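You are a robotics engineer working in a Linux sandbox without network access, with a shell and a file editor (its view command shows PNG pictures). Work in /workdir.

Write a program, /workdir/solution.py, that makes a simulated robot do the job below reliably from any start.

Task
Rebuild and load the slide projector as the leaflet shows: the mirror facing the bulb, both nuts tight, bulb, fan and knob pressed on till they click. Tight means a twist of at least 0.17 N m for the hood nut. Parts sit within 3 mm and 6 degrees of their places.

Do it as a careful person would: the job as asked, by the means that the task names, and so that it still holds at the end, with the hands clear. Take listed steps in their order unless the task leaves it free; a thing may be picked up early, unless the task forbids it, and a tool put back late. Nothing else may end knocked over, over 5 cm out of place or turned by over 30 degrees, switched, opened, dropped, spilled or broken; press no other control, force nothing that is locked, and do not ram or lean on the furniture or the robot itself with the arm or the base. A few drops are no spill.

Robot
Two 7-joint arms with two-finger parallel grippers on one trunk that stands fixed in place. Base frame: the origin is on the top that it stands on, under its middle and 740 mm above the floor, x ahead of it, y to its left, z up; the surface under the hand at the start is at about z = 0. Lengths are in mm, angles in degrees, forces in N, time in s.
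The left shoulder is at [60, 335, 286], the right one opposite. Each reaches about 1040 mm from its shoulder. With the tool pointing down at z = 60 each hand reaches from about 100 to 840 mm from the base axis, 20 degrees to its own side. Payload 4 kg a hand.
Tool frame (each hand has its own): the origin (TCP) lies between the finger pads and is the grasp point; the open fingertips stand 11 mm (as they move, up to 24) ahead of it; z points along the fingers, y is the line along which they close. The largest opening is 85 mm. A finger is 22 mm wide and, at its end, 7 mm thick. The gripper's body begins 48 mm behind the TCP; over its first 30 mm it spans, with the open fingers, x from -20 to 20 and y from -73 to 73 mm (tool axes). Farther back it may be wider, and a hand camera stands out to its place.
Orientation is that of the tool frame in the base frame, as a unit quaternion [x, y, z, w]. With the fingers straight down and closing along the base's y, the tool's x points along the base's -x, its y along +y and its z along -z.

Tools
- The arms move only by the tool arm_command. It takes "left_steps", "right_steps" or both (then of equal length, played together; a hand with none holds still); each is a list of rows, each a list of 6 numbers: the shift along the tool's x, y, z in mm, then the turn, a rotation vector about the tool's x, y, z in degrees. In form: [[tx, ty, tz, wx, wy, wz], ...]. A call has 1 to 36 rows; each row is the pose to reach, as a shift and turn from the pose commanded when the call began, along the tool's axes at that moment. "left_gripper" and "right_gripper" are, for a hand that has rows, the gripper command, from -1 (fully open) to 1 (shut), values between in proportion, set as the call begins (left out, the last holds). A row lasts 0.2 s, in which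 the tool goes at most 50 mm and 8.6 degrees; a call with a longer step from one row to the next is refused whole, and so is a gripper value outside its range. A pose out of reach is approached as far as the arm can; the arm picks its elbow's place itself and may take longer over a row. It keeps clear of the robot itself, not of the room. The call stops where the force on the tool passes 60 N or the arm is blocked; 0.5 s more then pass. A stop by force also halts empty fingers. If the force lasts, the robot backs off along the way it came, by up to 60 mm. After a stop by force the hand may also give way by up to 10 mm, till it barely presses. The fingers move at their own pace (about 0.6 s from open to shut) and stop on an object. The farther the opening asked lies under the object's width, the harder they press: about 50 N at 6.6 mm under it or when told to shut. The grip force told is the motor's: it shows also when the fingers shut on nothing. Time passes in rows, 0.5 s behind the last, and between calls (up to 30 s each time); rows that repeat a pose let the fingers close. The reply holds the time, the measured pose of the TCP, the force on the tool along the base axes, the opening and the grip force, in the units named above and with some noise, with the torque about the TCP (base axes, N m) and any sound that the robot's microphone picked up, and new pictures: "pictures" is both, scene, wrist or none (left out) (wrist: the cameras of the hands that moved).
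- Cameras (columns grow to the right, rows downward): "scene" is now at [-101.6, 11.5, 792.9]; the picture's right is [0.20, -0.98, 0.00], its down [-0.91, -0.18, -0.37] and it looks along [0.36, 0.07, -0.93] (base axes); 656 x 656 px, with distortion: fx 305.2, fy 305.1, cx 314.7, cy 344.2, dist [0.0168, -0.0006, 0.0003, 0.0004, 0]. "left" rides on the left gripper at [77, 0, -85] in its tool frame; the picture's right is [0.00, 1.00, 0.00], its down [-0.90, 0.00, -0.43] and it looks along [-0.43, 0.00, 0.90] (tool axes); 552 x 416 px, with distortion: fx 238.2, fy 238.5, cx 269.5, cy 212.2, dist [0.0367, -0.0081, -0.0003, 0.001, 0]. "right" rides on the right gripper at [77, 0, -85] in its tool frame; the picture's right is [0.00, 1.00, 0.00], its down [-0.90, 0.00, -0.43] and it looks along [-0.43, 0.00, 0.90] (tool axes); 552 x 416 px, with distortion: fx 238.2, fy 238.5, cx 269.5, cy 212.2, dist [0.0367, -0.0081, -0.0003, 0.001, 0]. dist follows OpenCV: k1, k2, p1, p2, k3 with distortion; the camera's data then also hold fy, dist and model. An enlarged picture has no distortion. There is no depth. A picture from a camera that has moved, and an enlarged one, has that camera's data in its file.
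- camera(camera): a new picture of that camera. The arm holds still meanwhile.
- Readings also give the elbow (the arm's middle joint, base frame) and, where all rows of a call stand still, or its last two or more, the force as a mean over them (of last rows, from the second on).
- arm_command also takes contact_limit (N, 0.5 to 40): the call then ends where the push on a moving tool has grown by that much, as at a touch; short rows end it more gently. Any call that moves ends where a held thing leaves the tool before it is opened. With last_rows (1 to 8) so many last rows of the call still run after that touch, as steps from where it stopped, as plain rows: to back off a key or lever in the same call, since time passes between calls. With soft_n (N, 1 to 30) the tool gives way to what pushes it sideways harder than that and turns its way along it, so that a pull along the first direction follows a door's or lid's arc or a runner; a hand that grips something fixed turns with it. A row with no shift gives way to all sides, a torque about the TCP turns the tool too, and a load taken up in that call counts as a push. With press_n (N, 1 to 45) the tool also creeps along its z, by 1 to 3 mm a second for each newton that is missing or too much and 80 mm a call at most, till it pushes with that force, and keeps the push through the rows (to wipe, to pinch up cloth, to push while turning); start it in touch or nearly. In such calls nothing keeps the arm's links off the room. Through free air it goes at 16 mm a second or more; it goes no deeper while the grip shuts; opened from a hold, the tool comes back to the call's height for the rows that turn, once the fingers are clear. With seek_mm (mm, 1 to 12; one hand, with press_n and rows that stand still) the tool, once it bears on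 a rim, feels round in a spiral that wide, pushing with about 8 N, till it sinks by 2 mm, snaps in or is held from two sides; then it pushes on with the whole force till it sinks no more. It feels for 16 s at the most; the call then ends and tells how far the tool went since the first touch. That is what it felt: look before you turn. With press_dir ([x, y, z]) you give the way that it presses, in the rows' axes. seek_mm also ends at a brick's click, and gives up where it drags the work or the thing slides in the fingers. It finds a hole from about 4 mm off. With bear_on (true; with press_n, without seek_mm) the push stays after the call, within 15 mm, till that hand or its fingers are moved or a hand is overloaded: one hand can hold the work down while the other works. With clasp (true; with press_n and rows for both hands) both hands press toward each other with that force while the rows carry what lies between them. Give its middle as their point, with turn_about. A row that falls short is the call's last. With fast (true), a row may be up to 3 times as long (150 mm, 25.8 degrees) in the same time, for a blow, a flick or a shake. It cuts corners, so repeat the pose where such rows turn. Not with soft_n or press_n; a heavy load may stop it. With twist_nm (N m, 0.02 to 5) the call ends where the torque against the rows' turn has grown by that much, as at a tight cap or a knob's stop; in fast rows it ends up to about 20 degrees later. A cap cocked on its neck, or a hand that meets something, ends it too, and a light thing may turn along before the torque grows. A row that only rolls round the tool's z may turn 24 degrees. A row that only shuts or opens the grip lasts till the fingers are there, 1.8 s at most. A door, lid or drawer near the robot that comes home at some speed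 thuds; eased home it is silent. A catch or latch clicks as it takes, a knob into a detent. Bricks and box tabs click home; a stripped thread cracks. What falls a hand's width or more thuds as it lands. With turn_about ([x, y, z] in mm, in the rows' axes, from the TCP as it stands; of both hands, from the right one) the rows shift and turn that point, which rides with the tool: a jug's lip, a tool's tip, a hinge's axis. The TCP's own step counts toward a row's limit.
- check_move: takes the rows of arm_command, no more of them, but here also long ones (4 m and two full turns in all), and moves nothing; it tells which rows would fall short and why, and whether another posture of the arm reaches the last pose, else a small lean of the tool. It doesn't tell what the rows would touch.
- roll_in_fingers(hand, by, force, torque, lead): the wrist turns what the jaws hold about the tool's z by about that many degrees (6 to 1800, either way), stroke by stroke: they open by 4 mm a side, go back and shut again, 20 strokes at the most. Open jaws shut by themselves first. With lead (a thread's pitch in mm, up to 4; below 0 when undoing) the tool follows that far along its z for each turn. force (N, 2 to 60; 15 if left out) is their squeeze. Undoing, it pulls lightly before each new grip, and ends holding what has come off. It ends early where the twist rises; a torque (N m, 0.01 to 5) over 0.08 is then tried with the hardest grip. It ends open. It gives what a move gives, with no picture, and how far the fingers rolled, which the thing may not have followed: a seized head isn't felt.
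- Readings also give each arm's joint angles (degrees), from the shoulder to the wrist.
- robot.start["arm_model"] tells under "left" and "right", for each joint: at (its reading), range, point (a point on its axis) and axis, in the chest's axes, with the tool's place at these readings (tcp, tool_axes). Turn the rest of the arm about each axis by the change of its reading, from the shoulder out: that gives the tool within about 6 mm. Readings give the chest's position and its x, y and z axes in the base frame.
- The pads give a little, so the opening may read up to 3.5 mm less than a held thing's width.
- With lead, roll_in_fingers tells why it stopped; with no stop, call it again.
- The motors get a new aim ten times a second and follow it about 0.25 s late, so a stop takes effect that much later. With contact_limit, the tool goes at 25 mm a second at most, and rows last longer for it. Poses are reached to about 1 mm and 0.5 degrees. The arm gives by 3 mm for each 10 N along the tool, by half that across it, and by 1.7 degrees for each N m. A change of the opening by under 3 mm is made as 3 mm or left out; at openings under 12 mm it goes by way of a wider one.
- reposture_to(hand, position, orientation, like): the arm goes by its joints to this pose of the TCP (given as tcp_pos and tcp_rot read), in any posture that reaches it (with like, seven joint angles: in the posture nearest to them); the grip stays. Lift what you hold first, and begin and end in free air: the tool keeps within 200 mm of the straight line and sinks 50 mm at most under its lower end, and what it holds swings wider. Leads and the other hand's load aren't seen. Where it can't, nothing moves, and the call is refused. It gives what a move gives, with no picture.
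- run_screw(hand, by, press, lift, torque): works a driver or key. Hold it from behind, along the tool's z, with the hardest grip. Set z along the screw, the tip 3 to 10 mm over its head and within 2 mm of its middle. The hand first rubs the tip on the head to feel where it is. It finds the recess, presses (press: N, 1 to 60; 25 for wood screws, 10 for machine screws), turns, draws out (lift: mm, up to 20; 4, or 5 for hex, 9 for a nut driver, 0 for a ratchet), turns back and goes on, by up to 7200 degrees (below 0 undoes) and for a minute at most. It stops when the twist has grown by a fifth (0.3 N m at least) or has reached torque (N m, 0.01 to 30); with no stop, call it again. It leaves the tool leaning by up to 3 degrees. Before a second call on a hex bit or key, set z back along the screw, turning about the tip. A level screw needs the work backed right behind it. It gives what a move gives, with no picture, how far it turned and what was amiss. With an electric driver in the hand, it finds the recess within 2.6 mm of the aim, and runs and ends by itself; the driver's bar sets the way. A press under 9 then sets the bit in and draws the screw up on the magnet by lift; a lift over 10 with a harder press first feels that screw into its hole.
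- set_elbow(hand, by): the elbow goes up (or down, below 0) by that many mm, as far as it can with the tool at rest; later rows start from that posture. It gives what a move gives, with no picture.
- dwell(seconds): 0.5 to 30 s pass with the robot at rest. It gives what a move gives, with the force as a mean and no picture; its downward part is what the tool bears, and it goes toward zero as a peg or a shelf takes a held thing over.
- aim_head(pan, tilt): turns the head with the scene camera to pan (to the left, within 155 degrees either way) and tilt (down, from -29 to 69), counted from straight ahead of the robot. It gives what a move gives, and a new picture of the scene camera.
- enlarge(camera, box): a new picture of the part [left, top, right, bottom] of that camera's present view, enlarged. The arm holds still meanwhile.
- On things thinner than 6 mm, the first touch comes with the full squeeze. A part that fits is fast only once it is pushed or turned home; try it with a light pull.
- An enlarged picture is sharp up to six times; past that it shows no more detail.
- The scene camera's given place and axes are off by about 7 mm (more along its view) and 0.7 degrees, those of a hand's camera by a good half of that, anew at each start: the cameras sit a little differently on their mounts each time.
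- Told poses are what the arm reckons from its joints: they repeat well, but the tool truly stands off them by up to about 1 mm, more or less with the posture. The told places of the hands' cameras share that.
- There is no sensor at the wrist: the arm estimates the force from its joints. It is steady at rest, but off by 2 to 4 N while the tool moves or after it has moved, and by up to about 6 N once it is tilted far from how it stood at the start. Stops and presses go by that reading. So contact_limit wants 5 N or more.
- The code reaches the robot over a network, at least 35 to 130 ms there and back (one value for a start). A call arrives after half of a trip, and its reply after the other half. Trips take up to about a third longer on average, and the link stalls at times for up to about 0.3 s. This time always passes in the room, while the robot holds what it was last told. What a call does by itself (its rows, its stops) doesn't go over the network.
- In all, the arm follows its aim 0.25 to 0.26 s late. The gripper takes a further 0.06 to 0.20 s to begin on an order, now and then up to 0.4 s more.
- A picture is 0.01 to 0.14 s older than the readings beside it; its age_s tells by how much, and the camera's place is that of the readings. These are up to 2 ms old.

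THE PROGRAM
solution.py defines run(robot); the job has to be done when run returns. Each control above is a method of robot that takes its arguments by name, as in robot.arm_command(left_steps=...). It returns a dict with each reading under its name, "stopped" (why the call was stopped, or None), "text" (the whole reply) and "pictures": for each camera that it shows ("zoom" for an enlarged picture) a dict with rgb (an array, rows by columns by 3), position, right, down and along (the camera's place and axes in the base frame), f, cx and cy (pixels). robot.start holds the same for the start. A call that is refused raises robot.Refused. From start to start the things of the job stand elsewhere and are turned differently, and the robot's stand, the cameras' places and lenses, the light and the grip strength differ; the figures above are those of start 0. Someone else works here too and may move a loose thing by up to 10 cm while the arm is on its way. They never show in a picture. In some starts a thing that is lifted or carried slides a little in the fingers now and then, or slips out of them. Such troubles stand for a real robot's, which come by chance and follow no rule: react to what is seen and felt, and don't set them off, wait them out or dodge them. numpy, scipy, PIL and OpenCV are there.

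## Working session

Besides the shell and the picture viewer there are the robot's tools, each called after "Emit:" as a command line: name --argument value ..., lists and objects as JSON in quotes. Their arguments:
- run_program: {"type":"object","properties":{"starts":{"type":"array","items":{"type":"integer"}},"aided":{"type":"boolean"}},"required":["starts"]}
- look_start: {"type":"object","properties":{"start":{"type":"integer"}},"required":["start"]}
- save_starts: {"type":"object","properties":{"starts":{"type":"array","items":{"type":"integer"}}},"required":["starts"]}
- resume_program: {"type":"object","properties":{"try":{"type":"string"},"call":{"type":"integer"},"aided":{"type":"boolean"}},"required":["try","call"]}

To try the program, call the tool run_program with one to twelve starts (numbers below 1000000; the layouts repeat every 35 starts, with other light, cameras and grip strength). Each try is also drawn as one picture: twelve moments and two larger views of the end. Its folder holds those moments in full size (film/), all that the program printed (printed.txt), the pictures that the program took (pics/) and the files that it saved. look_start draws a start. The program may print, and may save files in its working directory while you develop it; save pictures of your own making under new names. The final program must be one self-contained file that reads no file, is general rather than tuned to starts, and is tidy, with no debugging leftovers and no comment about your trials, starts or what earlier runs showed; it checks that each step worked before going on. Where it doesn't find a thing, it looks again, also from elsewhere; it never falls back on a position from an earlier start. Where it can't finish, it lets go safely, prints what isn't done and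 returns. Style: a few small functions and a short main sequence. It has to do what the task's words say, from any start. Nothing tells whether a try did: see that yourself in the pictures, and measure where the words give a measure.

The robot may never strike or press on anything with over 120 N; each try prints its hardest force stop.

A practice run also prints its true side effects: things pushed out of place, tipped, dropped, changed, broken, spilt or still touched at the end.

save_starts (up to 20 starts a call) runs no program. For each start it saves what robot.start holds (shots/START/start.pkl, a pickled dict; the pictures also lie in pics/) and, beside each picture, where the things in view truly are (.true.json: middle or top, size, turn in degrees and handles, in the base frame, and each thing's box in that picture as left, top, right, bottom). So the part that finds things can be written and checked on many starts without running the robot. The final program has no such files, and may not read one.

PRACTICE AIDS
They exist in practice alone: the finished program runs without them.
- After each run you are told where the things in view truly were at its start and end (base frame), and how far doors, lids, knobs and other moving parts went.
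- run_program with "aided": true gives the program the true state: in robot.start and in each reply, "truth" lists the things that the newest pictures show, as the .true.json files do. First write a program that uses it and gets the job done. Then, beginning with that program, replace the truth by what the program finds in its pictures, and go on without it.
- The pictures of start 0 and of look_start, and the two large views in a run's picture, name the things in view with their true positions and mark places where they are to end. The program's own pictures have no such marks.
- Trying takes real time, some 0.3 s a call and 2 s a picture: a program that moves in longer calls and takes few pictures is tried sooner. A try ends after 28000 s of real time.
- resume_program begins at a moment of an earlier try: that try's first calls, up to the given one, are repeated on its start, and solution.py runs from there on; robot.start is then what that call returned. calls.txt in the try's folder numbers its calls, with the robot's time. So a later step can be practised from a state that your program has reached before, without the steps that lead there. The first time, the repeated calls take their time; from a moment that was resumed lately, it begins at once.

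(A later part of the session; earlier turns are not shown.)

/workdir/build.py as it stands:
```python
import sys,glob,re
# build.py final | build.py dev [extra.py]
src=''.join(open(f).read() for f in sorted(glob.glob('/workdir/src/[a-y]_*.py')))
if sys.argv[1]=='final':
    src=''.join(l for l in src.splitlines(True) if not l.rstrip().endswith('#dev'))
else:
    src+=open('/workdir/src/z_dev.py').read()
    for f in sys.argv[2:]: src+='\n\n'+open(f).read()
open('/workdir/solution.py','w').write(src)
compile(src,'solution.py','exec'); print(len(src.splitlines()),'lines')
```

```bash
cd /workdir && ./sm 045 2>&1 | tail -60 | cut -c1-200
```

```text
045_start98  L1.24 L1.21 #75| fan:r2 g1.3 p16:0.9 p30:-0.4! #98| bulb:r11* g-1.2 L1.14 bulb:l7 g-0.5 p16:0.7 p30:-0.5! #146| mirr:l4 g-0.8 i1.39 #163| REV[] rear:l0 g-1.3 <<rear condenser the left arm
045_start129  L1.19 L1.22 #74| fan:l0 g-1.3 p16:-0.3 p30:-1.5! #96| bulb:r3* <<bulb the bulb is not in the fingers ['bulb']>> L1.28 bulb:r4* g0.8 L1.29 bulb:l0 g-0.5 p16:-0.7! #157| mirr:r0 g-0.9 i1.4
045_start130  L1.23 L1.11 #77| fan:l2 g0.9 p16:1.0 p30:0.1! #98| bulb:l0 g0.4 p16:0.7! #123| mirr:r33 g-0.3 i1.12 #145| REV[] rear:l20 g-0.1 i0.81 #174| heat:r18 <<heat filter it slipped out of the fi
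045_start145  L1.31 L1.12 #79| fan:r4 g1.1 p16:0.6 p30:-0.3! #104| bulb:l0 g-0.8 p16:0.5 p30:-0.6! #132| mirr:l8 g-0.5 i1.39 #150| REV[] rear:r0 g-0.4 i1.23 #180| heat:l16 g7.3 p16:-0.4 #201| fron:l16
045_start154  L1.28 L1.09 #79| fan:l6 g1.7 p16:2.3 p30:1.0! #102| bulb:l1* g0.3 L1.24 bulb:l8 g-0.7 p16:0.7! #153| mirr:r33 g-0.6 i0.94 #173| REV[] rear:l18 g0.2 i1.13 #202| heat:l18 <<heat filter it 
045_start156  L1.23 L1.21 #81| fan:l0 g1.3 p16:1.9 p30:0.9! #102| bulb:r8 g-0.6 p16:-0.0! #130| mirr:r37 g-0.4 i1.16 #149| REV[] rear:r18 g1.6 i0.92 #176| heat:r18 g-0.1 p16:0.0 #197| fron:l18 g-0.7 i
```

```bash
cd /workdir && python3 build.py final && wc -l solution.py && awk 'length>140' solution.py | head && python3 -m pyflakes solution.py 2>&1 | head; grep -n "#dev\|truth\|pickle\|open(" solution.py | head
```

```text
1576 lines
1576 solution.py
python3.13: No module named pyflakes
```

Emit:
run_program --starts '[30,31,32,33,34]'

```text
start 30: the program ran to its end; ended at 1745 s after 533 calls; force stops 0; side effects: none; picture: runs/046_start30/film.png
truly, at the start (base frame, mm): projector body middle [330.0, 173.0, 58.0], turned -1.0 degrees; red-framed mirror middle [256.0, 384.0, 29.0], turned -87.0 degrees; condenser lens middle [252.0, 456.0, 29.0], turned -87.0 degrees; green heat filter middle [254.0, 420.0, 29.0], turned -87.0 degrees; condenser lens middle [258.0, 348.0, 29.0], turned -87.0 degrees; lamp hood middle [442.0, 573.0, 40.0], turned -76.0 degrees; projection lens middle [521.0, -106.0, 23.0], turned -41.0 degrees; slide magazine middle [418.0, -183.0, 13.0], turned 67.0 degrees; white photo slide middle [207.0, -141.0, 31.0], turned -128.0 degrees; blue photo slide middle [266.0, -65.0, 31.0], turned -128.0 degrees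; yellow photo slide middle [168.0, -191.0, 31.0], turned -128.0 degrees; green photo slide middle [247.0, -90.0, 31.0], turned -128.0 degrees; red photo slide middle [188.0, -166.0, 31.0], turned -128.0 degrees; orange photo slide middle [227.0, -115.0, 31.0], turned -128.0 degrees; projector bulb middle [457.0, 428.0, 9.0], turned 113.0 degrees; focus knob middle [137.0, -268.0, 9.0], turned -65.0 degrees
truly, at the end (base frame, mm): projector body middle [330.0, 172.0, 58.0], turned -1.0 degrees; condenser lens middle [359.0, 212.0, 63.0], turned 179.0 degrees; lamp hood middle [278.0, 212.0, 80.0], turned -1.0 degrees; projection lens middle [432.0, 211.0, 64.0], turned -1.0 degrees; slide magazine middle [295.0, 117.0, 53.0], turned 179.0 degrees; white photo slide middle [250.0, 118.0, 69.0], turned -1.0 degrees; blue photo slide middle [268.0, 118.0, 69.0], turned 179.0 degrees; yellow photo slide middle [287.0, 118.0, 69.0], turned 179.0 degrees; green photo slide middle [305.0, 117.0, 69.0], turned 179.0 degrees; red photo slide middle [323.0, 118.0, 69.0], turned 179.0 degrees; orange photo slide middle [341.0, 117.0, 69.0], turned -1.0 degrees; projector bulb middle [283.0, 213.0, 63.0], turned 109.0 degrees; focus knob middle [429.0, 116.0, 53.0], turned -127.0 degrees; hood nut middle [346.0, 175.0, 109.0], turned 169.0 degrees; hood nut middle [197.0, 248.0, 109.0], turned 127.0 degrees; lens rack middle [254.0, 402.0, 10.0], turned -87.0 degrees

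start 31: the program ran to its end; ended at 1929 s after 580 calls; force stops 0; side effects: none; picture: runs/046_start31/film.png
truly, at the start (base frame, mm): projector body middle [258.0, 68.0, 58.0], turned 147.0 degrees; red-framed mirror middle [226.0, 341.0, 29.0], turned -118.0 degrees; condenser lens middle [259.0, 405.0, 29.0], turned -118.0 degrees; green heat filter middle [242.0, 373.0, 29.0], turned -118.0 degrees; condenser lens middle [209.0, 309.0, 29.0], turned -118.0 degrees; lamp hood middle [464.0, 351.0, 40.0], turned -91.0 degrees; projection lens middle [421.0, -288.0, 23.0], turned 87.0 degrees; slide magazine middle [239.0, -418.0, 13.0], turned -174.0 degrees; white photo slide middle [186.0, -228.0, 31.0], turned -88.0 degrees; blue photo slide middle [182.0, -132.0, 31.0], turned -88.0 degrees; yellow photo slide middle [188.0, -292.0, 31.0], turned -88.0 degrees; green photo slide middle [184.0, -164.0, 31.0], turned -88.0 degrees; red photo slide middle [187.0, -260.0, 31.0], turned -88.0 degrees; orange photo slide middle [185.0, -196.0, 31.0], turned -88.0 degrees; projector bulb middle [360.0, 389.0, 9.0], turned 103.0 degrees; orange fan middle [638.0, 288.0, 16.0], turned -76.0 degrees
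truly, at the end (base frame, mm): projector body middle [258.0, 68.0, 58.0], turned 147.0 degrees; condenser lens middle [212.0, 50.0, 63.0], turned 147.0 degrees; lamp hood middle [280.0, 6.0, 80.0], turned 147.0 degrees; projection lens middle [151.0, 89.0, 64.0], turned 147.0 degrees; slide magazine middle [317.0, 97.0, 53.0], turned 147.0 degrees; white photo slide middle [355.0, 73.0, 69.0], turned 147.0 degrees; blue photo slide middle [340.0, 83.0, 69.0], turned -33.0 degrees; yellow photo slide middle [325.0, 93.0, 69.0], turned -33.0 degrees; green photo slide middle [310.0, 102.0, 69.0], turned -33.0 degrees; red photo slide middle [295.0, 112.0, 69.0], turned -33.0 degrees; orange photo slide middle [279.0, 121.0, 69.0], turned -33.0 degrees; projector bulb middle [276.0, 9.0, 63.0], turned 23.0 degrees; orange fan middle [333.0, -27.0, 60.0], turned -167.0 degrees; focus knob middle [203.0, 169.0, 53.0], turned 107.0 degrees; hood nut middle [243.0, 74.0, 109.0], turned 126.0 degrees; hood nut middle [330.0, -66.0, 109.0], turned 109.0 degrees
heat filter: it slipped out of the fingers
magazine: it slipped out of the fingers

start 32: the program ran to its end; ended at 1589 s after 509 calls; force stops 0; side effects: none; picture: runs/046_start32/film.png
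truly, at the start (base frame, mm): projector body middle [327.0, -84.0, 58.0], turned -13.0 degrees; red-framed mirror middle [155.0, 165.0, 29.0], turned -100.0 degrees; condenser lens middle [167.0, 236.0, 29.0], turned -100.0 degrees; green heat filter middle [161.0, 200.0, 29.0], turned -100.0 degrees; condenser lens middle [148.0, 129.0, 29.0], turned -100.0 degrees; lamp hood middle [529.0, 284.0, 40.0], turned -79.0 degrees; projection lens middle [430.0, -471.0, 23.0], turned 82.0 degrees; slide magazine middle [340.0, -292.0, 13.0], turned -98.0 degrees; white photo slide middle [217.0, -337.0, 31.0], turned -91.0 degrees; blue photo slide middle [219.0, -241.0, 31.0], turned -91.0 degrees; yellow photo slide middle [217.0, -401.0, 31.0], turned -91.0 degrees; green photo slide middle [218.0, -273.0, 31.0], turned -91.0 degrees; red photo slide middle [217.0, -369.0, 31.0], turned -91.0 degrees; orange photo slide middle [218.0, -305.0, 31.0], turned -91.0 degrees; projector bulb middle [111.0, 47.0, 9.0], turned -55.0 degrees; orange fan middle [416.0, 321.0, 16.0], turned -85.0 degrees
truly, at the end (base frame, mm): projector body middle [327.0, -84.0, 58.0], turned -13.0 degrees; lamp hood middle [285.0, -34.0, 80.0], turned -13.0 degrees; projection lens middle [435.0, -68.0, 64.0], turned -13.0 degrees; slide magazine middle [281.0, -132.0, 53.0], turned -13.0 degrees; white photo slide middle [238.0, -122.0, 69.0], turned -13.0 degrees; blue photo slide middle [255.0, -125.0, 69.0], turned -13.0 degrees; yellow photo slide middle [273.0, -129.0, 69.0], turned -13.0 degrees; green photo slide middle [290.0, -134.0, 69.0], turned -13.0 degrees; red photo slide middle [308.0, -138.0, 69.0], turned -13.0 degrees; orange photo slide middle [325.0, -142.0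, 69.0], turned -13.0 degrees; orange fan middle [224.0, -19.0, 60.0], turned -148.0 degrees; focus knob middle [412.0, -160.0, 53.0], turned 80.0 degrees; hood nut middle [213.0, 18.0, 109.0], turned -59.0 degrees; hood nut middle [343.0, -85.0, 109.0], turned -178.0 degrees

start 33: the program ran to its end; ended at 1729 s after 527 calls; force stops 0; side effects: none; picture: runs/046_start33/film.png
truly, at the start (base frame, mm): projector body middle [344.0, 30.0, 58.0], turned -90.0 degrees; red-framed mirror middle [360.0, 342.0, 29.0], turned -103.0 degrees; condenser lens middle [377.0, 412.0, 29.0], turned -103.0 degrees; green heat filter middle [368.0, 377.0, 29.0], turned -103.0 degrees; condenser lens middle [352.0, 307.0, 29.0], turned -103.0 degrees; lamp hood middle [571.0, 391.0, 40.0], turned 82.0 degrees; projection lens middle [513.0, -271.0, 23.0], turned 38.0 degrees; slide magazine middle [323.0, -241.0, 13.0], turned -98.0 degrees; white photo slide middle [135.0, -198.0, 31.0], turned -86.0 degrees; blue photo slide middle [128.0, -102.0, 31.0], turned -86.0 degrees; yellow photo slide middle [139.0, -262.0, 31.0], turned -86.0 degrees; green photo slide middle [131.0, -134.0, 31.0], turned -86.0 degrees; red photo slide middle [137.0, -230.0, 31.0], turned -86.0 degrees; orange photo slide middle [133.0, -166.0, 31.0], turned -86.0 degrees; projector bulb middle [180.0, 77.0, 9.0], turned -83.0 degrees; orange fan middle [261.0, 286.0, 16.0], turned -109.0 degrees
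truly, at the end (base frame, mm): projector body middle [344.0, 30.0, 58.0], turned -90.0 degrees; red-framed mirror middle [385.0, 106.0, 63.0], turned -90.0 degrees; green heat filter middle [384.0, 26.0, 63.0], turned -90.0 degrees; condenser lens middle [384.0, 2.0, 63.0], turned -90.0 degrees; lamp hood middle [384.0, 82.0, 80.0], turned -91.0 degrees; projection lens middle [384.0, -71.0, 64.0], turned -90.0 degrees; slide magazine middle [289.0, 66.0, 53.0], turned -91.0 degrees; white photo slide middle [289.0, 111.0, 69.0], turned -90.0 degrees; blue photo slide middle [289.0, 93.0, 69.0], turned -91.0 degrees; yellow photo slide middle [289.0, 75.0, 69.0], turned -91.0 degrees; green photo slide middle [289.0, 57.0, 69.0], turned -91.0 degrees; red photo slide middle [288.0, 40.0, 69.0], turned -91.0 degrees; orange photo slide middle [288.0, 21.0, 69.0], turned -91.0 degrees; focus knob middle [289.0, -69.0, 53.0], turned -123.0 degrees; hood nut middle [347.0, 14.0, 109.0], turned 18.0 degrees; hood nut middle [419.0, 164.0, 109.0], turned 82.0 degrees
lens: the lens is not in the fingers
green slide: the green slide does not show in its place

start 34: the program ran to its end; ended at 2132 s after 700 calls; force stops 0; side effects: none; picture: runs/046_start34/film.png
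truly, at the start (base frame, mm): projector body middle [261.0, 83.0, 58.0], turned -24.0 degrees; red-framed mirror middle [264.0, 332.0, 29.0], turned -90.0 degrees; condenser lens middle [264.0, 404.0, 29.0], turned -90.0 degrees; green heat filter middle [264.0, 368.0, 29.0], turned -90.0 degrees; condenser lens middle [264.0, 296.0, 29.0], turned -90.0 degrees; lamp hood middle [515.0, 412.0, 40.0], turned 68.0 degrees; projection lens middle [568.0, -237.0, 23.0], turned -166.0 degrees; slide magazine middle [345.0, -191.0, 13.0], turned -92.0 degrees; white photo slide middle [206.0, -248.0, 31.0], turned -104.0 degrees; blue photo slide middle [229.0, -154.0, 31.0], turned -104.0 degrees; yellow photo slide middle [191.0, -310.0, 31.0], turned -104.0 degrees; green photo slide middle [221.0, -186.0, 31.0], turned -104.0 degrees; red photo slide middle [199.0, -279.0, 31.0], turned -104.0 degrees; orange photo slide middle [214.0, -217.0, 31.0], turned -104.0 degrees; projector bulb middle [357.0, 436.0, 9.0], turned -16.0 degrees; orange fan middle [195.0, 368.0, 16.0], turned 89.0 degrees
truly, at the end (base frame, mm): projector body middle [261.0, 83.0, 58.0], turned -24.0 degrees; red-framed mirror middle [208.0, 150.0, 63.0], turned -24.0 degrees; condenser lens middle [302.0, 108.0, 63.0], turned 156.0 degrees; green heat filter middle [281.0, 118.0, 63.0], turned 156.0 degrees; condenser lens middle [259.0, 128.0, 63.0], turned 156.0 degrees; lamp hood middle [230.0, 140.0, 80.0], turned -24.0 degrees; projection lens middle [372.0, 78.0, 64.0], turned -23.0 degrees; slide magazine middle [207.0, 45.0, 53.0], turned -24.0 degrees; white photo slide middle [166.0, 63.0, 69.0], turned 156.0 degrees; blue photo slide middle [183.0, 56.0, 69.0], turned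 -24.0 degrees; yellow photo slide middle [199.0, 48.0, 69.0], turned 156.0 degrees; green photo slide middle [216.0, 42.0, 69.0], turned -24.0 degrees; red photo slide middle [232.0, 34.0, 69.0], turned -24.0 degrees; orange photo slide middle [249.0, 27.0, 69.0], turned -24.0 degrees; projector bulb middle [234.0, 139.0, 63.0], turned 66.0 degrees; focus knob middle [330.0, -8.0, 53.0], turned -30.0 degrees
front condenser: it slipped out of the fingers
front condenser: the front condenser is out of reach
front condenser: the front condenser does not show in its place
rear nut: the rear nut is not in the fingers
```

```bash
cd /workdir && for k in 30 31 32 33 34; do echo "== $k"; cat runs/046_start$k/printed.txt | head -20; ls runs/046_start$k | tr '\n' ' '; echo; done
```

```text
== 30
calls.txt film film.png pics printed.txt solution.py 
== 31
heat filter: it slipped out of the fingers
magazine: it slipped out of the fingers
calls.txt film film.png pics printed.txt solution.py 
== 32
calls.txt film film.png pics printed.txt solution.py 
== 33
lens: the lens is not in the fingers
green slide: the green slide does not show in its place
calls.txt film film.png pics printed.txt solution.py 
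== 34
front condenser: it slipped out of the fingers
front condenser: the front condenser is out of reach
front condenser: the front condenser does not show in its place
rear nut: the rear nut is not in the fingers
calls.txt film film.png pics printed.txt solution.py 
```

View /workdir/runs/046_start34/film.png

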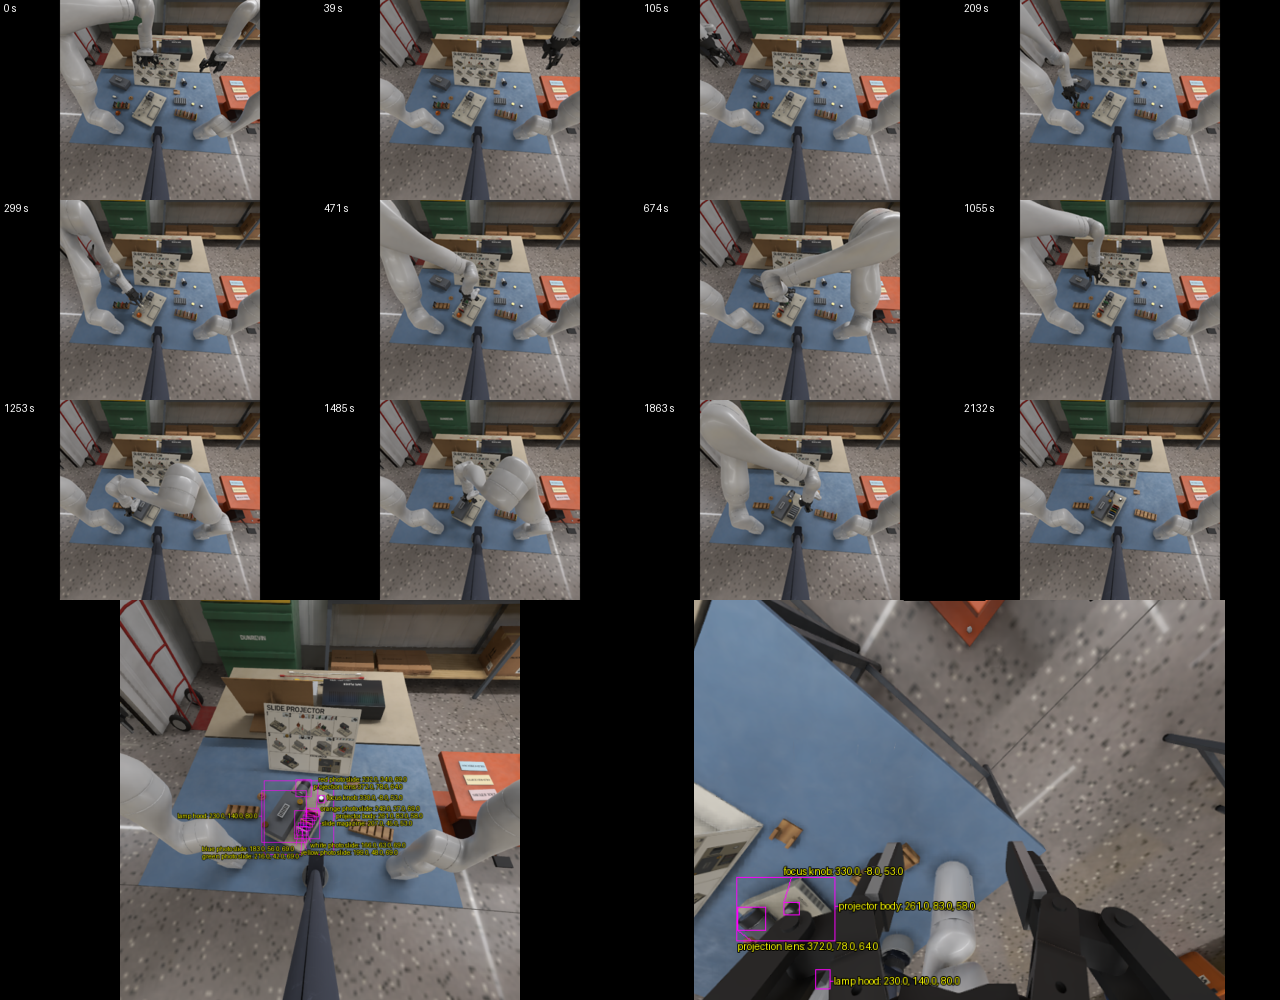

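```bash
cd /workdir && cat sheet.py; ls runs/046_start34/pics | grep png | wc -l; ls runs/046_start34/pics | grep png | tail -70 | tr '\n' ' '; ls runs/046_start34/film; grep -n "roll_in" runs/046_start34/calls.txt | cut -c1-220
```

```text
import sys,glob,os,cv2,numpy as np,json
run=sys.argv[1]; a,b=int(sys.argv[2]),int(sys.argv[3]); cols=int(sys.argv[4]) if len(sys.argv)>4 else 4
fs=sorted([f for f in glob.glob(f'runs/{run}/pics/*_zoom.png') if a<=int(os.path.basename(f).split('_')[0])<=b],key=lambda f:int(os.path.basename(f).split('_')[0]))
ims=[]
for f in fs:
    im=cv2.resize(cv2.imread(f),(400,301)); j=json.load(open(f[:-3]+'json'))
    cv2.putText(im,os.path.basename(f).split('_')[0]+' '+str([round(x) for x in j['position']]),(4,16),0,.5,(0,255,255),1); ims.append(im)
ims+=[0*ims[0]]*(-len(ims)%cols)
cv2.imwrite('tmp/m.jpg',np.vstack([np.hstack(ims[i:i+cols]) for i in range(0,len(ims),cols)])); print(len(fs))
182
404_zoom.png 406_zoom.png 412_zoom.png 419_zoom.png 421_zoom.png 424_zoom.png 428_zoom.png 430_zoom.png 432_zoom.png 435_zoom.png 442_zoom.png 444_zoom.png 451_zoom.png 453_zoom.png 455_zoom.png 457_zoom.png 461_zoom.png 468_zoom.png 470_zoom.png 476_zoom.png 479_zoom.png 488_zoom.png 491_zoom.png 495_zoom.png 498_zoom.png 507_zoom.png 509_zoom.png 526_zoom.png 534_zoom.png 536_zoom.png 556_zoom.png 563_zoom.png 565_zoom.png 578_zoom.png 587_zoom.png 589_zoom.png 606_zoom.png 614_zoom.png 617_zoom.png 623_zoom.png 627_zoom.png 636_zoom.png 638_zoom.png 644_zoom.png 649_zoom.png 658_zoom.png 660_zoom.png 666_zoom.png 669_zoom.png 677_zoom.png 679_zoom.png 685_zoom.png 687_zoom.png 695_zoom.png 698_zoom.png 704_zoom.png 707_zoom.png 715_zoom.png 717_zoom.png 723_zoom.png 726_zoom.png 734_zoom.png 736_zoom.png 742_zoom.png 745_zoom.png 747_zoom.png 749_zoom.png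 751_zoom.png 753_zoom.png 756_zoom.png 00_0s.png
01_39s.png
02_105s.png
03_209s.png
04_299s.png
05_471s.png
06_674s.png
07_1055s.png
08_1253s.png
09_1485s.png
10_1863s.png
11_2132s.png
467:467 1253.3 s roll_in_fingers
469:469 1323.8 s roll_in_fingers
471:471 1375.9 s roll_in_fingers
492:492 1484.8 s roll_in_fingers
494:494 1555.9 s roll_in_fingers
496:496 1594.6 s roll_in_fingers
```

```bash
cd /workdir && cat src/f_job.py
```

```text
# ---------------------------------------------------------------- looking

NUDGES = [shift(*nudge) for nudge in [(0, 0), *3.6 * circle(6), *2 * circle(6)[:, ::-1]]]


class Lookout:
    """The two arms, moving their cameras over the table."""

    def __init__(self, robot):
        self.arms, self.table = (Arm(robot, 'left', 1), Arm(robot, 'right', -1)), Table()

    def load(self, arm):
        return [thing for thing in self.table.known() if thing.base is arm]

    def go(self, arm, goal, **options):
        """Swing one arm to goal, or as near above it as is clear, with the other one out of its way."""
        relief = self.table.relief(self.arms)
        for each in self.arms:
            if each is not arm or arm.twisted(110) and not self.load(arm):
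                each.park(relief)
        load = [apply(part.local, np.r_[part.shape.corners, part.shape.scatter(600)[0]]) for part in self.load(arm)]
        arm.swing(goal, relief, load, min([45] + [part.pace for part in self.load(arm)]), **options)

    def survey(self):
        """Pictures of the whole table from both hands, from slightly different places each time."""
        pictures = []
        for arm in self.arms:
            own = []
            for x, y, yaw in ((380, 450, 90), (380, 30, 90), (330, 200, 0)):
                tool = down(180 + yaw * arm.side, 9)
                eye = [x, y * arm.side, 500] + RANDOM.uniform(-25, 25, 3) * [1, 1, 0]
                self.go(arm, at(eye - apply(tool, CAMERA[:3, 3]), tool), opening=85)
                own += [arm.enlarge([left, 0, left + 331, 250]) for left in (0, 221)]
            if arm.mat is None:
                arm.mat = mat_tone(own)
            pictures += own
        return pictures

    def views(self, arm, point, distance, turns, tilts, relief):
        """Reachable poses from which the camera sees point above the fingers, each with its strain."""
        way, found = point - shoulder(arm.side), []
        for turned, tilt in itertools.product(turns, tilts):
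            tool = down(np.degrees(np.arctan2(way[1], way[0])) + 180 + turned, tilt)
            tool = at(point - apply(tool @ CAMERA, [0, -.34 * distance, .94 * distance]), tool)
            strain = arm.strain(tool, 85, relief)
            if strain < np.inf and relief.clearance(apply(tool, hand_points(85)), 15) > 15:
                sight = np.linspace(point, apply(tool, CAMERA[:3, 3]), 60)[5:]
                found.append((strain + 5 * (relief.clearance(sight, 0) < 0), tool))
        return found

    def look_round(self, point, distance, but=()):
        """Pictures of what lies round a point, from three sides."""
        relief = self.table.relief([*self.arms, *but])
        choices = {arm: self.views(arm, point, distance, range(-120, 121, 30), (-30, -15, 0, 15, 30), relief) for arm in self.arms}
        arm = max(choices, key=lambda arm: sum(1 / 9 + (strain < 6) for strain, _ in choices[arm]) + 6 * (arm.off(arm.rest) > 20))
        if len(choices[arm]) < 3:
            return self.look_round(point, distance + 50, but) if distance < 420 else self.survey()
        pictures, seen = [], [np.array([0, 0, -9])]
        for _ in range(3):
            _, tool = max(choices[arm], key=lambda view: min(.7, *(norm(view[1][:3, 2] - way) for way in seen))
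                          - view[0] / 25 - arm.off(view[1]) / 1000)
            self.go(arm, tool, opening=85)
            pictures.append(arm.enlarge([104, 0, 435, 250]))
            seen.append(tool[:3, 2])
        return pictures

    def calibrate(self, arm):
        """Find how the camera sits on its hand, from views all round the projector's body. Tells whether that worked."""
        body, pictures, relief = self.table.body, [], self.table.relief([])
        for turned, distance, tilt in ((-100, 400, 10), (-100, 250, -10), (0, 330, 25), (0, 250, 0), (100, 250, 10), (100, 400, -10)):
            views = self.views(arm, apply(body.pose, [0, 0, 50]), distance, [turned], [tilt, -tilt, tilt + 15, tilt - 15], relief)
            for _, tool in views[:1]:
                self.go(arm, tool)
                pictures.append(arm.enlarge([104, 0, 435, 250]))
        share, eye, pose = best(fit_camera(body.pose @ flip, pictures) for flip in EITHER_WAY)
        log('calibrate', arm.name, len(pictures), share, untwist(inv(CAMERA) @ eye), pose)  #dev
        if share > .45 and len(pictures) > 2:
            arm.eye = eye
            body.put(pose)
        return arm.eye is eye

    def get_ready(self):
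        """Calibrate the cameras and find all things."""
        table = self.table
        for arm in self.arms:
            arm.reposture(arm.rest)
        for _ in range(3):
            pictures = self.survey()
            table.measure_mat(pictures)
            for thing in (table.body, table.leaflet):
                thing.put(table.find(thing, pictures)[1])
            if all(self.calibrate(arm) for arm in self.arms[::-1]):
                break
        else:
            raise Trouble('the projector is not clearly seen')
        table.take_stock(pictures, table.loose[1:])
        for thing in table.loose:
            if thing.local is None:
                self.locate(thing, pictures, needed=bool(thing.grips) or thing in table.racks)
        for thing in (table.mirror, table.hood):
            self.locate(thing, trust=0)

    def locate(self, thing, overview=None, trust=TRUST, needed=True):
        """Find a thing anew, by a close look where it should be or where a look at the whole table shows it."""
        aim, distance = None if thing.local is None else thing.middle, 230 + np.ptp(thing.shape.corners) / 2
        for least in (.8, .7, .7, .6, .5):
            pictures = self.look_round(aim, distance, [thing]) if aim is not None else overview or self.survey()
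            merit, pose = self.table.find(thing, pictures, bool(thing.grips))
            seen, overview = apply(pose, thing.shape.corners.mean(0)), None
            away = np.inf if aim is None else norm(seen - aim)
            log('locate', thing.name, merit, away, pose, pictures=pictures, shape=thing.shape, pose=pose)  #dev
            if away < 90 and self.table.accept(thing, merit, pose, pictures, least, trust):
                return
            aim = seen if merit > .55 or merit > .3 and away > 15 else None
        if needed:
            raise Trouble(f'the {thing.name} is not to be seen', thing)

    def refit(self, thing, picture):
        """Correct the pose of a thing by a picture from close by."""
        self.table.expect([picture], [thing])
        shape = self.table.figure(thing)
        merit, pose = best(judge(shape, nudge @ thing.pose, [picture], [4, 4, .5, .1, .1, 6], (6, 4, 3, 2, 1.5, 1)) for nudge in NUDGES[:7])
        log('refit', thing.name, merit, pose[:3, 3] - thing.pose[:3, 3], untwist(pose @ inv(thing.pose))[3:], picture=picture, shape=shape, pose=pose)  #dev
        if merit < .5:
            raise Trouble(f'the {thing.name} is not where it was', thing)
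        thing.put(pose, thing.base)

    def pin(self, thing, pictures, rise=1):
        """Correct the pose of the body, the magazine or a rack by close pictures, first with all that is joined to it."""
        root = thing.base or thing
        self.table.expect(pictures, [root])
        start, figure = at([*root.pose[:2, 3], 0], root.pose), self.table.figure(root)
        fits = [level(figure, start @ nudge, pictures, rise) for nudge in NUDGES]
        merit, pose = best((share - norm((pose - start)[:3, 3]) / 30, pose) for share, pose in fits)
        log('there', root.name, merit, untwist(inv(start) @ pose)[[0, 1, 2, 5]])  #dev
        if merit < .25:
            raise Trouble(f'the {root.name} is not where it was', root)
        root.put(pose)
        if thing.base:
            thing.local = min(self.table.seats[thing].local @ EITHER_WAY, key=lambda way: norm(way - thing.local))
        for picture in pictures:
            picture.expect([other.shape.moved(other.pose) for other in self.table.known() if other is not thing])
        share, pose = level(thing.shape, thing.pose, pictures, rise)
        log('pin', thing.name, share, untwist(inv(thing.pose) @ pose)[[0, 1, 2, 5]], pictures=pictures, shape=thing.shape, pose=pose)  #dev
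        thing.put(pose, thing.base)

    def sight(self, arm, grip, part, seat):
        """See how the part sits in the fingers, where it may have slid or turned, and where its seat is."""
        if not grip.holds(arm.opening):
            raise Trouble('it slipped out of the fingers')
        picture = arm.enlarge([117, 105, 422, 335])
        self.table.expect([picture], [part])
        merit, pose = fit_held(part, arm.pose @ shift(z=fingertip(grip.width) - 5), picture)
        log('held', part.name, merit, untwist(inv(arm.pose) @ pose @ inv(part.local)), picture=picture, shape=part.shape, pose=pose)  #dev
        if merit < .38:
            raise Trouble('it does not show in the fingers')
        part.put(pose, arm)
        truth(part, arm)  #dev
        if seat.base:
            self.pin(seat.base, [picture], 1 if seat.upright else .03)

    def inspect(self, arm, part):
        """See that a part just let go is in its seat."""
        self.go(arm, shift(z=25) @ arm.pose)
        picture = arm.enlarge([117, 80, 422, 310])
        self.table.expect([picture], [part])
        merit, _ = judge(part.shape, part.pose, [picture], [1, 1, 1, .5, .5, .5], (2, 1.5, 1, .7))
        log('inspect', part.name, merit, (_ - part.pose)[:3, 3], picture=picture, shape=part.shape, pose=_)  #dev
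        truth(part, arm)  #dev
        if merit < .5:
            raise Trouble(f'the {part.name} does not show in its place', self.table.body)


def fit_held(part, pads, picture):
    """The merit and the pose of the best match for a part between the pads, looking farther afield if need be."""
    def fit(x, z, turned, doubt):
        start = twist([x, 0, z, 0, turned, 0]) @ held
        step, share = align(part.shape, [picture], lambda step, picture: picture.view @ pads @ twist(step) @ start,
                            [1.5, .5, 1.5, 1, 3, 1], (2, 1.5, 1, .7))
        pose, change = pads @ twist(step) @ start, untwist(twist(step) @ start @ inv(held))
        doubt += norm(change / np.repeat([80, 250], 3))
        return share + likeness(part.shape, pose[None], [picture], 300, True)[0] / 2 - doubt, pose

    held = inv(pads) @ part.pose
    fits = [fit(*-pads[2, [0, 2]] * slid, turned, .1 * bool(turned)) for slid in (0, 2.5, 5, 8, 11) for turned in (0, 6, -6, 13, -13)]
    if best(fits)[0] < .85:
        fits += [fit(*change, .15) for change in RANDOM.normal(size=(200, 3)) * [6, 6, 18]]
    return best(fits)


def fit_camera(pose, pictures):
    """The share of edges found, the camera's pose on its hand and the body's pose that explain pictures of the body."""
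    eye = CAMERA
    for shape, reaches in ((BASE + FITTINGS, (20, 14, 10, 7, 5, 3)), (FITTINGS, (3, 2, 1.5, 1.2, 1.2))):
        x, share = align(shape, pictures, lambda x, picture: inv(picture.tool @ eye @ twist(x[:6])) @ pose @ twist([*x[6:9], 0, 0, x[9]]),
                         [3, 3, 10, .5, .5, .5, 10, 10, 1, 3], reaches)
        eye, pose = eye @ twist(x[:6]), pose @ twist([*x[6:9], 0, 0, x[9]])
    return share, eye, pose


# ---------------------------------------------------------------- taking and placing

DETOUR, HOPELESS = 5, 60
PUSHES = grips(0, 20, (0, 22), (0, 15, -15), range(0, 360, 30))


class Fitter(Lookout):
    """The two arms, putting parts in their seats."""

    def __init__(self, robot):
        super().__init__(robot)
        self.misses, self.source = Counter(), None

    def strains(self, part, pose, relief, spare):
        """For each arm, grip and spin, the strain of holding the part at pose with the fingers open by spare."""
        return np.array([[[arm.strain(pose @ spin @ grip.tool, grip.opening(spare), relief) for spin in part.spins]
                          for grip in part.grips] for arm in self.arms])

    def plan(self, part):
        """The first leg of a part's easiest way to its seat, if there is one: arm, grip, seat to go to and the spin at both ends."""
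        relief, home = self.table.relief([part]), self.table.seats[part]
        seats, gaps = [home], [home.short] if home.upright else [home.short, home.entry]
        costs = np.array([[grip.cost + 3 * self.misses[arm, grip] ** 2 for grip in part.grips] for arm in self.arms])
        first = self.strains(part, part.pose, relief, WIDE) + costs[..., None]
        onward = np.max([self.strains(part, home.pose(gap), relief, LOOSE) for gap in gaps], 0, keepdims=True)
        if onward.min() > HOPELESS:
            raise Trouble(f'the place of the {part.name} is out of reach', home.base)
        if first.min() < HOPELESS and (first.min(2) + onward[0].min(2)).min() > DETOUR + 5:
            seats += self.table.stops(part, relief)
            there = np.array([self.strains(part, stop.pose(), relief, WIDE) for stop in seats[1:]]).reshape(-1, *first.shape)
            for _ in range(3):
                further = (there.min(3) + costs + onward.min((0, 3))).min((1, 2))
                onward = np.r_[onward[:1], there + DETOUR + further[:, None, None, None]]
        total = first.min(2) + onward.min(3)
        seat, arm, grip = np.unravel_index(total.argmin(), total.shape)
        log('plan', part.name, total.min(), first[arm, grip].min(), self.arms[arm].name, grip, seat and (getattr(seats[seat].base, 'name', ''), untwist(seats[seat].pose()).round()))  #dev
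        if total.min() < HOPELESS:
            return (self.arms[arm], part.grips[grip], seats[seat],
                    part.spins[first[arm, grip].argmin()], part.spins[onward[seat, arm, grip].argmin()])

    def take(self, arm, grip, part, spin):
        """Look closely at a part, and pick it up."""
        self.go(arm, part.pose @ spin @ grip.tool @ shift(z=-100), opening=grip.opening(WIDE))
        root = part.base if part.base in self.table.racks else part
        self.refit(root, arm.look(apply(root.pose, self.table.figure(root).corners)))
        tool = part.pose @ spin @ grip.tool
        self.go(arm, above(tool, 25))
        arm.creep(above(tool, 25))
        if arm.feel(tool, 8, 5) and arm.off(tool) > 3:
            raise Trouble(f'the fingers met something beside the {part.name}', root)
        arm.grip(0)
        if not grip.holds(arm.opening):
            raise Trouble(f'the {part.name} is not in the fingers', root)
        seat, base, pose = self.table.seats[part], part.base, part.pose
        held, self.source = inv(arm.pose) @ pose @ spin, arm.pose
        part.base, part.local = arm, shift(y=-(held @ grip.tool)[1, 3]) @ held
        if arm.feel((shift(*seat.way * seat.entry) if base is seat.base else shift(z=30)) @ arm.pose, 14, 3):
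            part.fast = True
            arm.move(self.source)
            self.let_go(arm, part, grip.opening(LOOSE), pose, base)
            raise Trouble(f'the {part.name} is stuck', self.table.body)

    def insert(self, arm, grip, part, seat, spin):
        """Bring the held part to a seat by sight and lead it in, feeling round where it lands on a rim."""
        def tool(gap, aside=0):
            return seat.pose(gap) @ spin @ inv(part.local) @ shift(x=aside)

        entry, end, clicks = seat.entry, seat.short * seat.upright, arm.clicks
        self.go(arm, shift(z=35) @ tool(entry))
        self.sight(arm, grip, part, seat)
        for aside in (0, 1.3, -1.3):
            turned = norm(untwist(grip.tool @ part.local)[3:])
            if turned > 10 and arm.strain(tool(seat.short), grip.opening(LOOSE), self.table.relief([part])) == np.inf:
                raise Trouble('it has turned too far in the fingers')
            arm.creep(shift(z=10) @ tool(entry))
            self.sight(arm, grip, part, seat)
            arm.creep(tool(entry, aside))
            arm.feel(tool(seat.short - seat.force * seat.upright, aside), seat.force)
            sank = seat.gap(part.pose) < seat.entered - 1 or arm.seek(-seat.way)
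            gap, part.fast = seat.gap(part.pose), seat.finish == 'click' and arm.clicks > clicks
            log('gap', part.name, gap, (inv(seat.pose()) @ part.pose)[:3, 3], part.fast)  #dev
            entered = end - 7 < gap < (seat.entered if sank else end + 2) and norm((part.pose - seat.pose(gap))[:3, 3]) < 6
            if part.fast or entered or arm.feel(shift(*seat.way * (entry - gap)) @ arm.pose, 14, 5):
                return self.let_go(arm, part, grip.opening(LOOSE), seat.landing(gap), seat.base)
        raise Trouble(f'the {part.name} does not go in', *filter(None, [seat.base]))

    def let_go(self, arm, part, opening, pose, base=None):
        part.put(pose, base)
        arm.grip(opening)
        arm.reach(above(arm.pose, 45), step=8)

    def carry(self, part):
        """Take a part to its seat, or to a stop on its way there."""
        leg = self.plan(part)
        if leg is None:
            return self.drag(part)
        arm, grip, seat, spin, last_spin = leg
        self.misses[arm, grip] += 1
        self.take(arm, grip, part, spin)
        self.insert(arm, grip, part, seat, last_spin)
        self.misses[arm, grip] -= 1
        if seat.base is None:
            self.locate(part)
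        elif seat.holds(part) and not part.fast:
            self.inspect(arm, part)

    def easiest(self, part, frames, ways):
        """The arm and the first pose of its tool for the least awkward of these grips, given in a frame that moves with the part."""
        relief = self.table.relief([part])
        costs = {arm: (arm.off(arm.rest) < 20) + 4 * self.misses[arm, part] ** 2 for arm in self.arms}
        options = [(max(arm.strain(frame @ grip.tool, grip.opening(WIDE), relief) for frame in frames) + costs[arm],
                    arm, frames[0] @ grip.tool) for arm in self.arms for grip in ways]
        strain, arm, tool = min(options, key=lambda option: option[0])
        if strain == np.inf:
            raise Trouble(f'the {part.name} is out of reach', self.table.body)
        self.misses[arm, part] += 1
        return arm, tool

    def drag(self, part):
        """Draw a loose part that can't be taken where it lies to a better spot close by, with shut fingers on its top."""
        def awkward(way):
            blocked = min(relief.clearance(points + way[:3, 3] * share, 0) for share in (.3, .6, 1)) < -2
            strain = self.strains(part, way @ part.pose, relief, WIDE).min() + arm.strain(way @ tool, 0, relief)
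            there = apply(way, points)[:, :2]
            room = min(relief.room(there).min(), 60, np.min([there - self.table.low, self.table.high - there]) - 50)
            return 100 * blocked + min(strain, HOPELESS) - min(room / 10, 2 * room) + RANDOM.uniform(0, 8)

        self.misses.clear()
        if part.base is not None:
            raise Trouble(f'the {part.name} is out of reach', self.table.body)
        relief, points = self.table.relief([part]), apply(part.pose, part.shape.scatter(400)[0])
        top = max(points, key=lambda point: point[2] - norm((point - part.middle)[:2]) / 3)
        arm, tool = self.easiest(part, [at(top)], grips(0, 5, (0, 22), LEANS, range(0, 360, 30)))
        way = min((shift(*way) for way in 45 * circle(12)), key=awkward)
        log('drag', part.name, arm.name, tool, way)  #dev
        self.go(arm, shift(z=15) @ tool, opening=0)
        arm.feel(shift(z=-15) @ tool, 6)
        arm.move(way @ arm.pose, step=3, press_n=6, press_dir=(-arm.pose[2, :3]).tolist())
        arm.reach(shift(z=60) @ arm.pose, step=8)
        self.locate(part)

    def press(self, part):
        """Push a part home with shut fingers, harder each time till it clicks or is there."""
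        seat = self.table.seats[part]
        arm, tool = self.easiest(part, [part.pose @ shift(z=part.shape.corners[:, 2].max())], PUSHES)
        before, clicks = seat.gap(part.pose), arm.clicks
        self.go(arm, shift(z=60) @ tool, opening=0)
        arm.creep(shift(z=16) @ tool)
        for force, step in ((16, 2), (30, 2), (40, 5))[:3 if seat.finish else 1]:
            arm.feel(shift(z=-before - force) @ tool, force, step)
            gap = before + (arm.pose - tool)[2, 3]
            log('press', force, gap, arm.clicks - clicks)  #dev
            if arm.clicks > clicks or gap < 1.5 and seat.finish != 'click':
                break
        part.fast = arm.clicks > clicks or abs(gap) < 2 and seat.finish != 'click'
        part.put(seat.pose(gap * (gap > 2 and not part.fast)), seat.base)
        arm.reach(shift(z=30) @ tool, step=10)
        if gap < -5 or not seat.holds(part):
            raise Trouble(f'the {part.name} does not go home', self.table.body)

    def slide(self, lens):
        """Take the lens by its ring where it sticks out of its tube, and slide it on till it bears."""
        seat, grip = self.table.seats[lens], lens.grips[0]
        before, ways = seat.gap(lens.pose), [Grip(spin @ way.tool, way.width, 0) for way in lens.grips for spin in lens.spins]
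        arm, tool = self.easiest(lens, [lens.pose @ shift(z=z) for z in (4, 4 - before)], ways)
        self.go(arm, above(tool, 40), opening=grip.opening(WIDE))
        arm.creep(above(tool, 40), tool)
        arm.grip(0)
        if not grip.holds(arm.opening):
            raise Trouble('the lens is not in the fingers', seat.base)
        bears = arm.feel(shift(*seat.way * -(before + 15)) @ tool, 10)
        gap = before + (arm.pose - tool)[:3, 3] @ seat.way
        lens.fast = bool(bears) and gap < 2
        log('slide', before, gap, arm.name, tool[:3, 2] @ seat.way, tool[2, 1])  #dev
        self.let_go(arm, lens, grip.opening(LOOSE), seat.pose(max(gap, 0)), seat.base)

    def tighten(self, nut):
        """Run a nut down its stud till it is tight, centring the hand anew for each spell of turning."""
        seat = self.table.seats[nut]
        arm, tool = self.easiest(nut, [seat.pose()], grips(24.5, 11, (6.5, 30), [0], range(0, 360, 15)))
        gap, start = seat.gap(nut.pose), shift(z=20) @ tool
        self.go(arm, start, opening=34)
        arm.creep(start)
        for _ in range(5):
            arm.creep(at(tool[:3, 3], arm.pose))
            arm.call('roll_in_fingers', hand=arm.name, by=1800, force=15, torque=.24, lead=PITCH)
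            gap -= arm.reply['fingers rolled'] / 360 * PITCH
            if arm.reply['stopped']:
                break
        log('tighten', gap, arm.reply['stopped'])  #dev
        nut.fast = 'torque asked' in str(arm.reply['stopped']) and gap < 3
        nut.put(seat.pose(0 if nut.fast else max(gap, 0)), seat.base)
        arm.reach(shift(z=30) @ arm.pose, step=8)
        if not nut.fast:
            raise Trouble(f'the {nut.name} is not tight')

    def free_hands(self):
        """Set down what a hand still holds where it came from, and raise both hands."""
        for arm in self.arms:
            for part in self.load(arm):
                if arm.opening > 1:
                    with suppress(Trouble):
                        self.go(arm, self.source)
                    with suppress(Trouble):
                        arm.feel(at([*arm.pose[:2, 3], 0], arm.pose), 8)
                part.put(shift(z=-self.table.relief([part]).clearance(apply(part.pose, part.shape.corners), 0)) @ part.pose)
            if arm.off(arm.rest) > 20:
                arm.grip(min(max(arm.opening + 7, 12.5), 85))
                arm.move(shift(z=np.clip(220 - arm.pose[2, 3], 1, 150)) @ arm.pose, step=15)

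    def install(self, *parts):
        for part in parts:
            self.bring_home(part)

    def bring_home(self, part, doubtful=()):
        """Bring a part into its seat for good, looking again and trying anew after each mishap."""
        seat, presses = self.table.seats[part], 0
        for _ in range(20):
            try:
                if doubtful:
                    self.free_hands()
                    for thing in dict.fromkeys(doubtful):
                        self.locate(thing)
                    doubtful = ()
                if seat.holds(part):
                    return
                if part.base is not seat.base or presses == 2:
                    presses = 0
                    self.carry(part)
                elif seat.finish == 'twist':
                    self.tighten(part)
                else:
                    presses += 1
                    (self.slide if seat.finish == 'slide' else self.press)(part)
            except Trouble as trouble:
                print(f'{part.name}: {trouble}')
                log('trouble', part.name, trouble, [thing.name for thing in trouble.things])  #dev
                doubtful = *trouble.things, part
        raise Trouble(f'the {part.name} is not in its place')

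    def review(self, *parts):
        """Look over parts that were put in, and put right what has come out or stands the wrong way round."""
        for _ in range(2):
            pictures = self.look_round(np.mean([part.middle for part in parts], 0), 280)
            with suppress(Trouble):
                self.pin(self.table.seats[parts[-1]].base, pictures)
            doubtful = [part for part in parts if not self.table.confirm(part, pictures)]
            log('review', [part.name for part in doubtful], pictures=pictures)  #dev
            if not doubtful:
                return
            for part in doubtful:
                self.bring_home(part, [self.table.body, part])

    def stand_down(self):
        with suppress(Trouble):
            self.free_hands()
        for arm in self.arms:
            with suppress(Trouble):
                arm.park(self.table.relief(self.arms))
```

```bash
cd /workdir && python3 sheet.py 046_start34 747 756 3 && cp tmp/m.jpg tmp/m34.jpg && python3 sheet.py 046_start34 453 536 5 && cp tmp/m.jpg tmp/m34b.jpg; cat src/g_main.py
```

```text
5
17


# ---------------------------------------------------------------- the job

def rebuild(fitter):
    """The leaflet's steps, in their order."""
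    table = fitter.table
    fitter.install(table.fan, table.bulb, table.mirror)
    fitter.review(table.mirror)
    fitter.install(*table.optics)
    fitter.review(*table.optics)
    fitter.install(table.hood, *table.nuts, table.knob, table.lens, table.magazine, *table.slides)
    fitter.review(table.magazine, *table.slides)
    fitter.review(table.knob, table.lens)


def run(robot):
    fitter = Fitter(robot)
    try:
        fitter.get_ready()
        rebuild(fitter)
    except Trouble as trouble:
        left = [part.name for part, seat in fitter.table.seats.items() if not seat.holds(part)]
        print(f'Stopped, as {trouble}. Not done: {", ".join(left)}.')
    fitter.stand_down()
```

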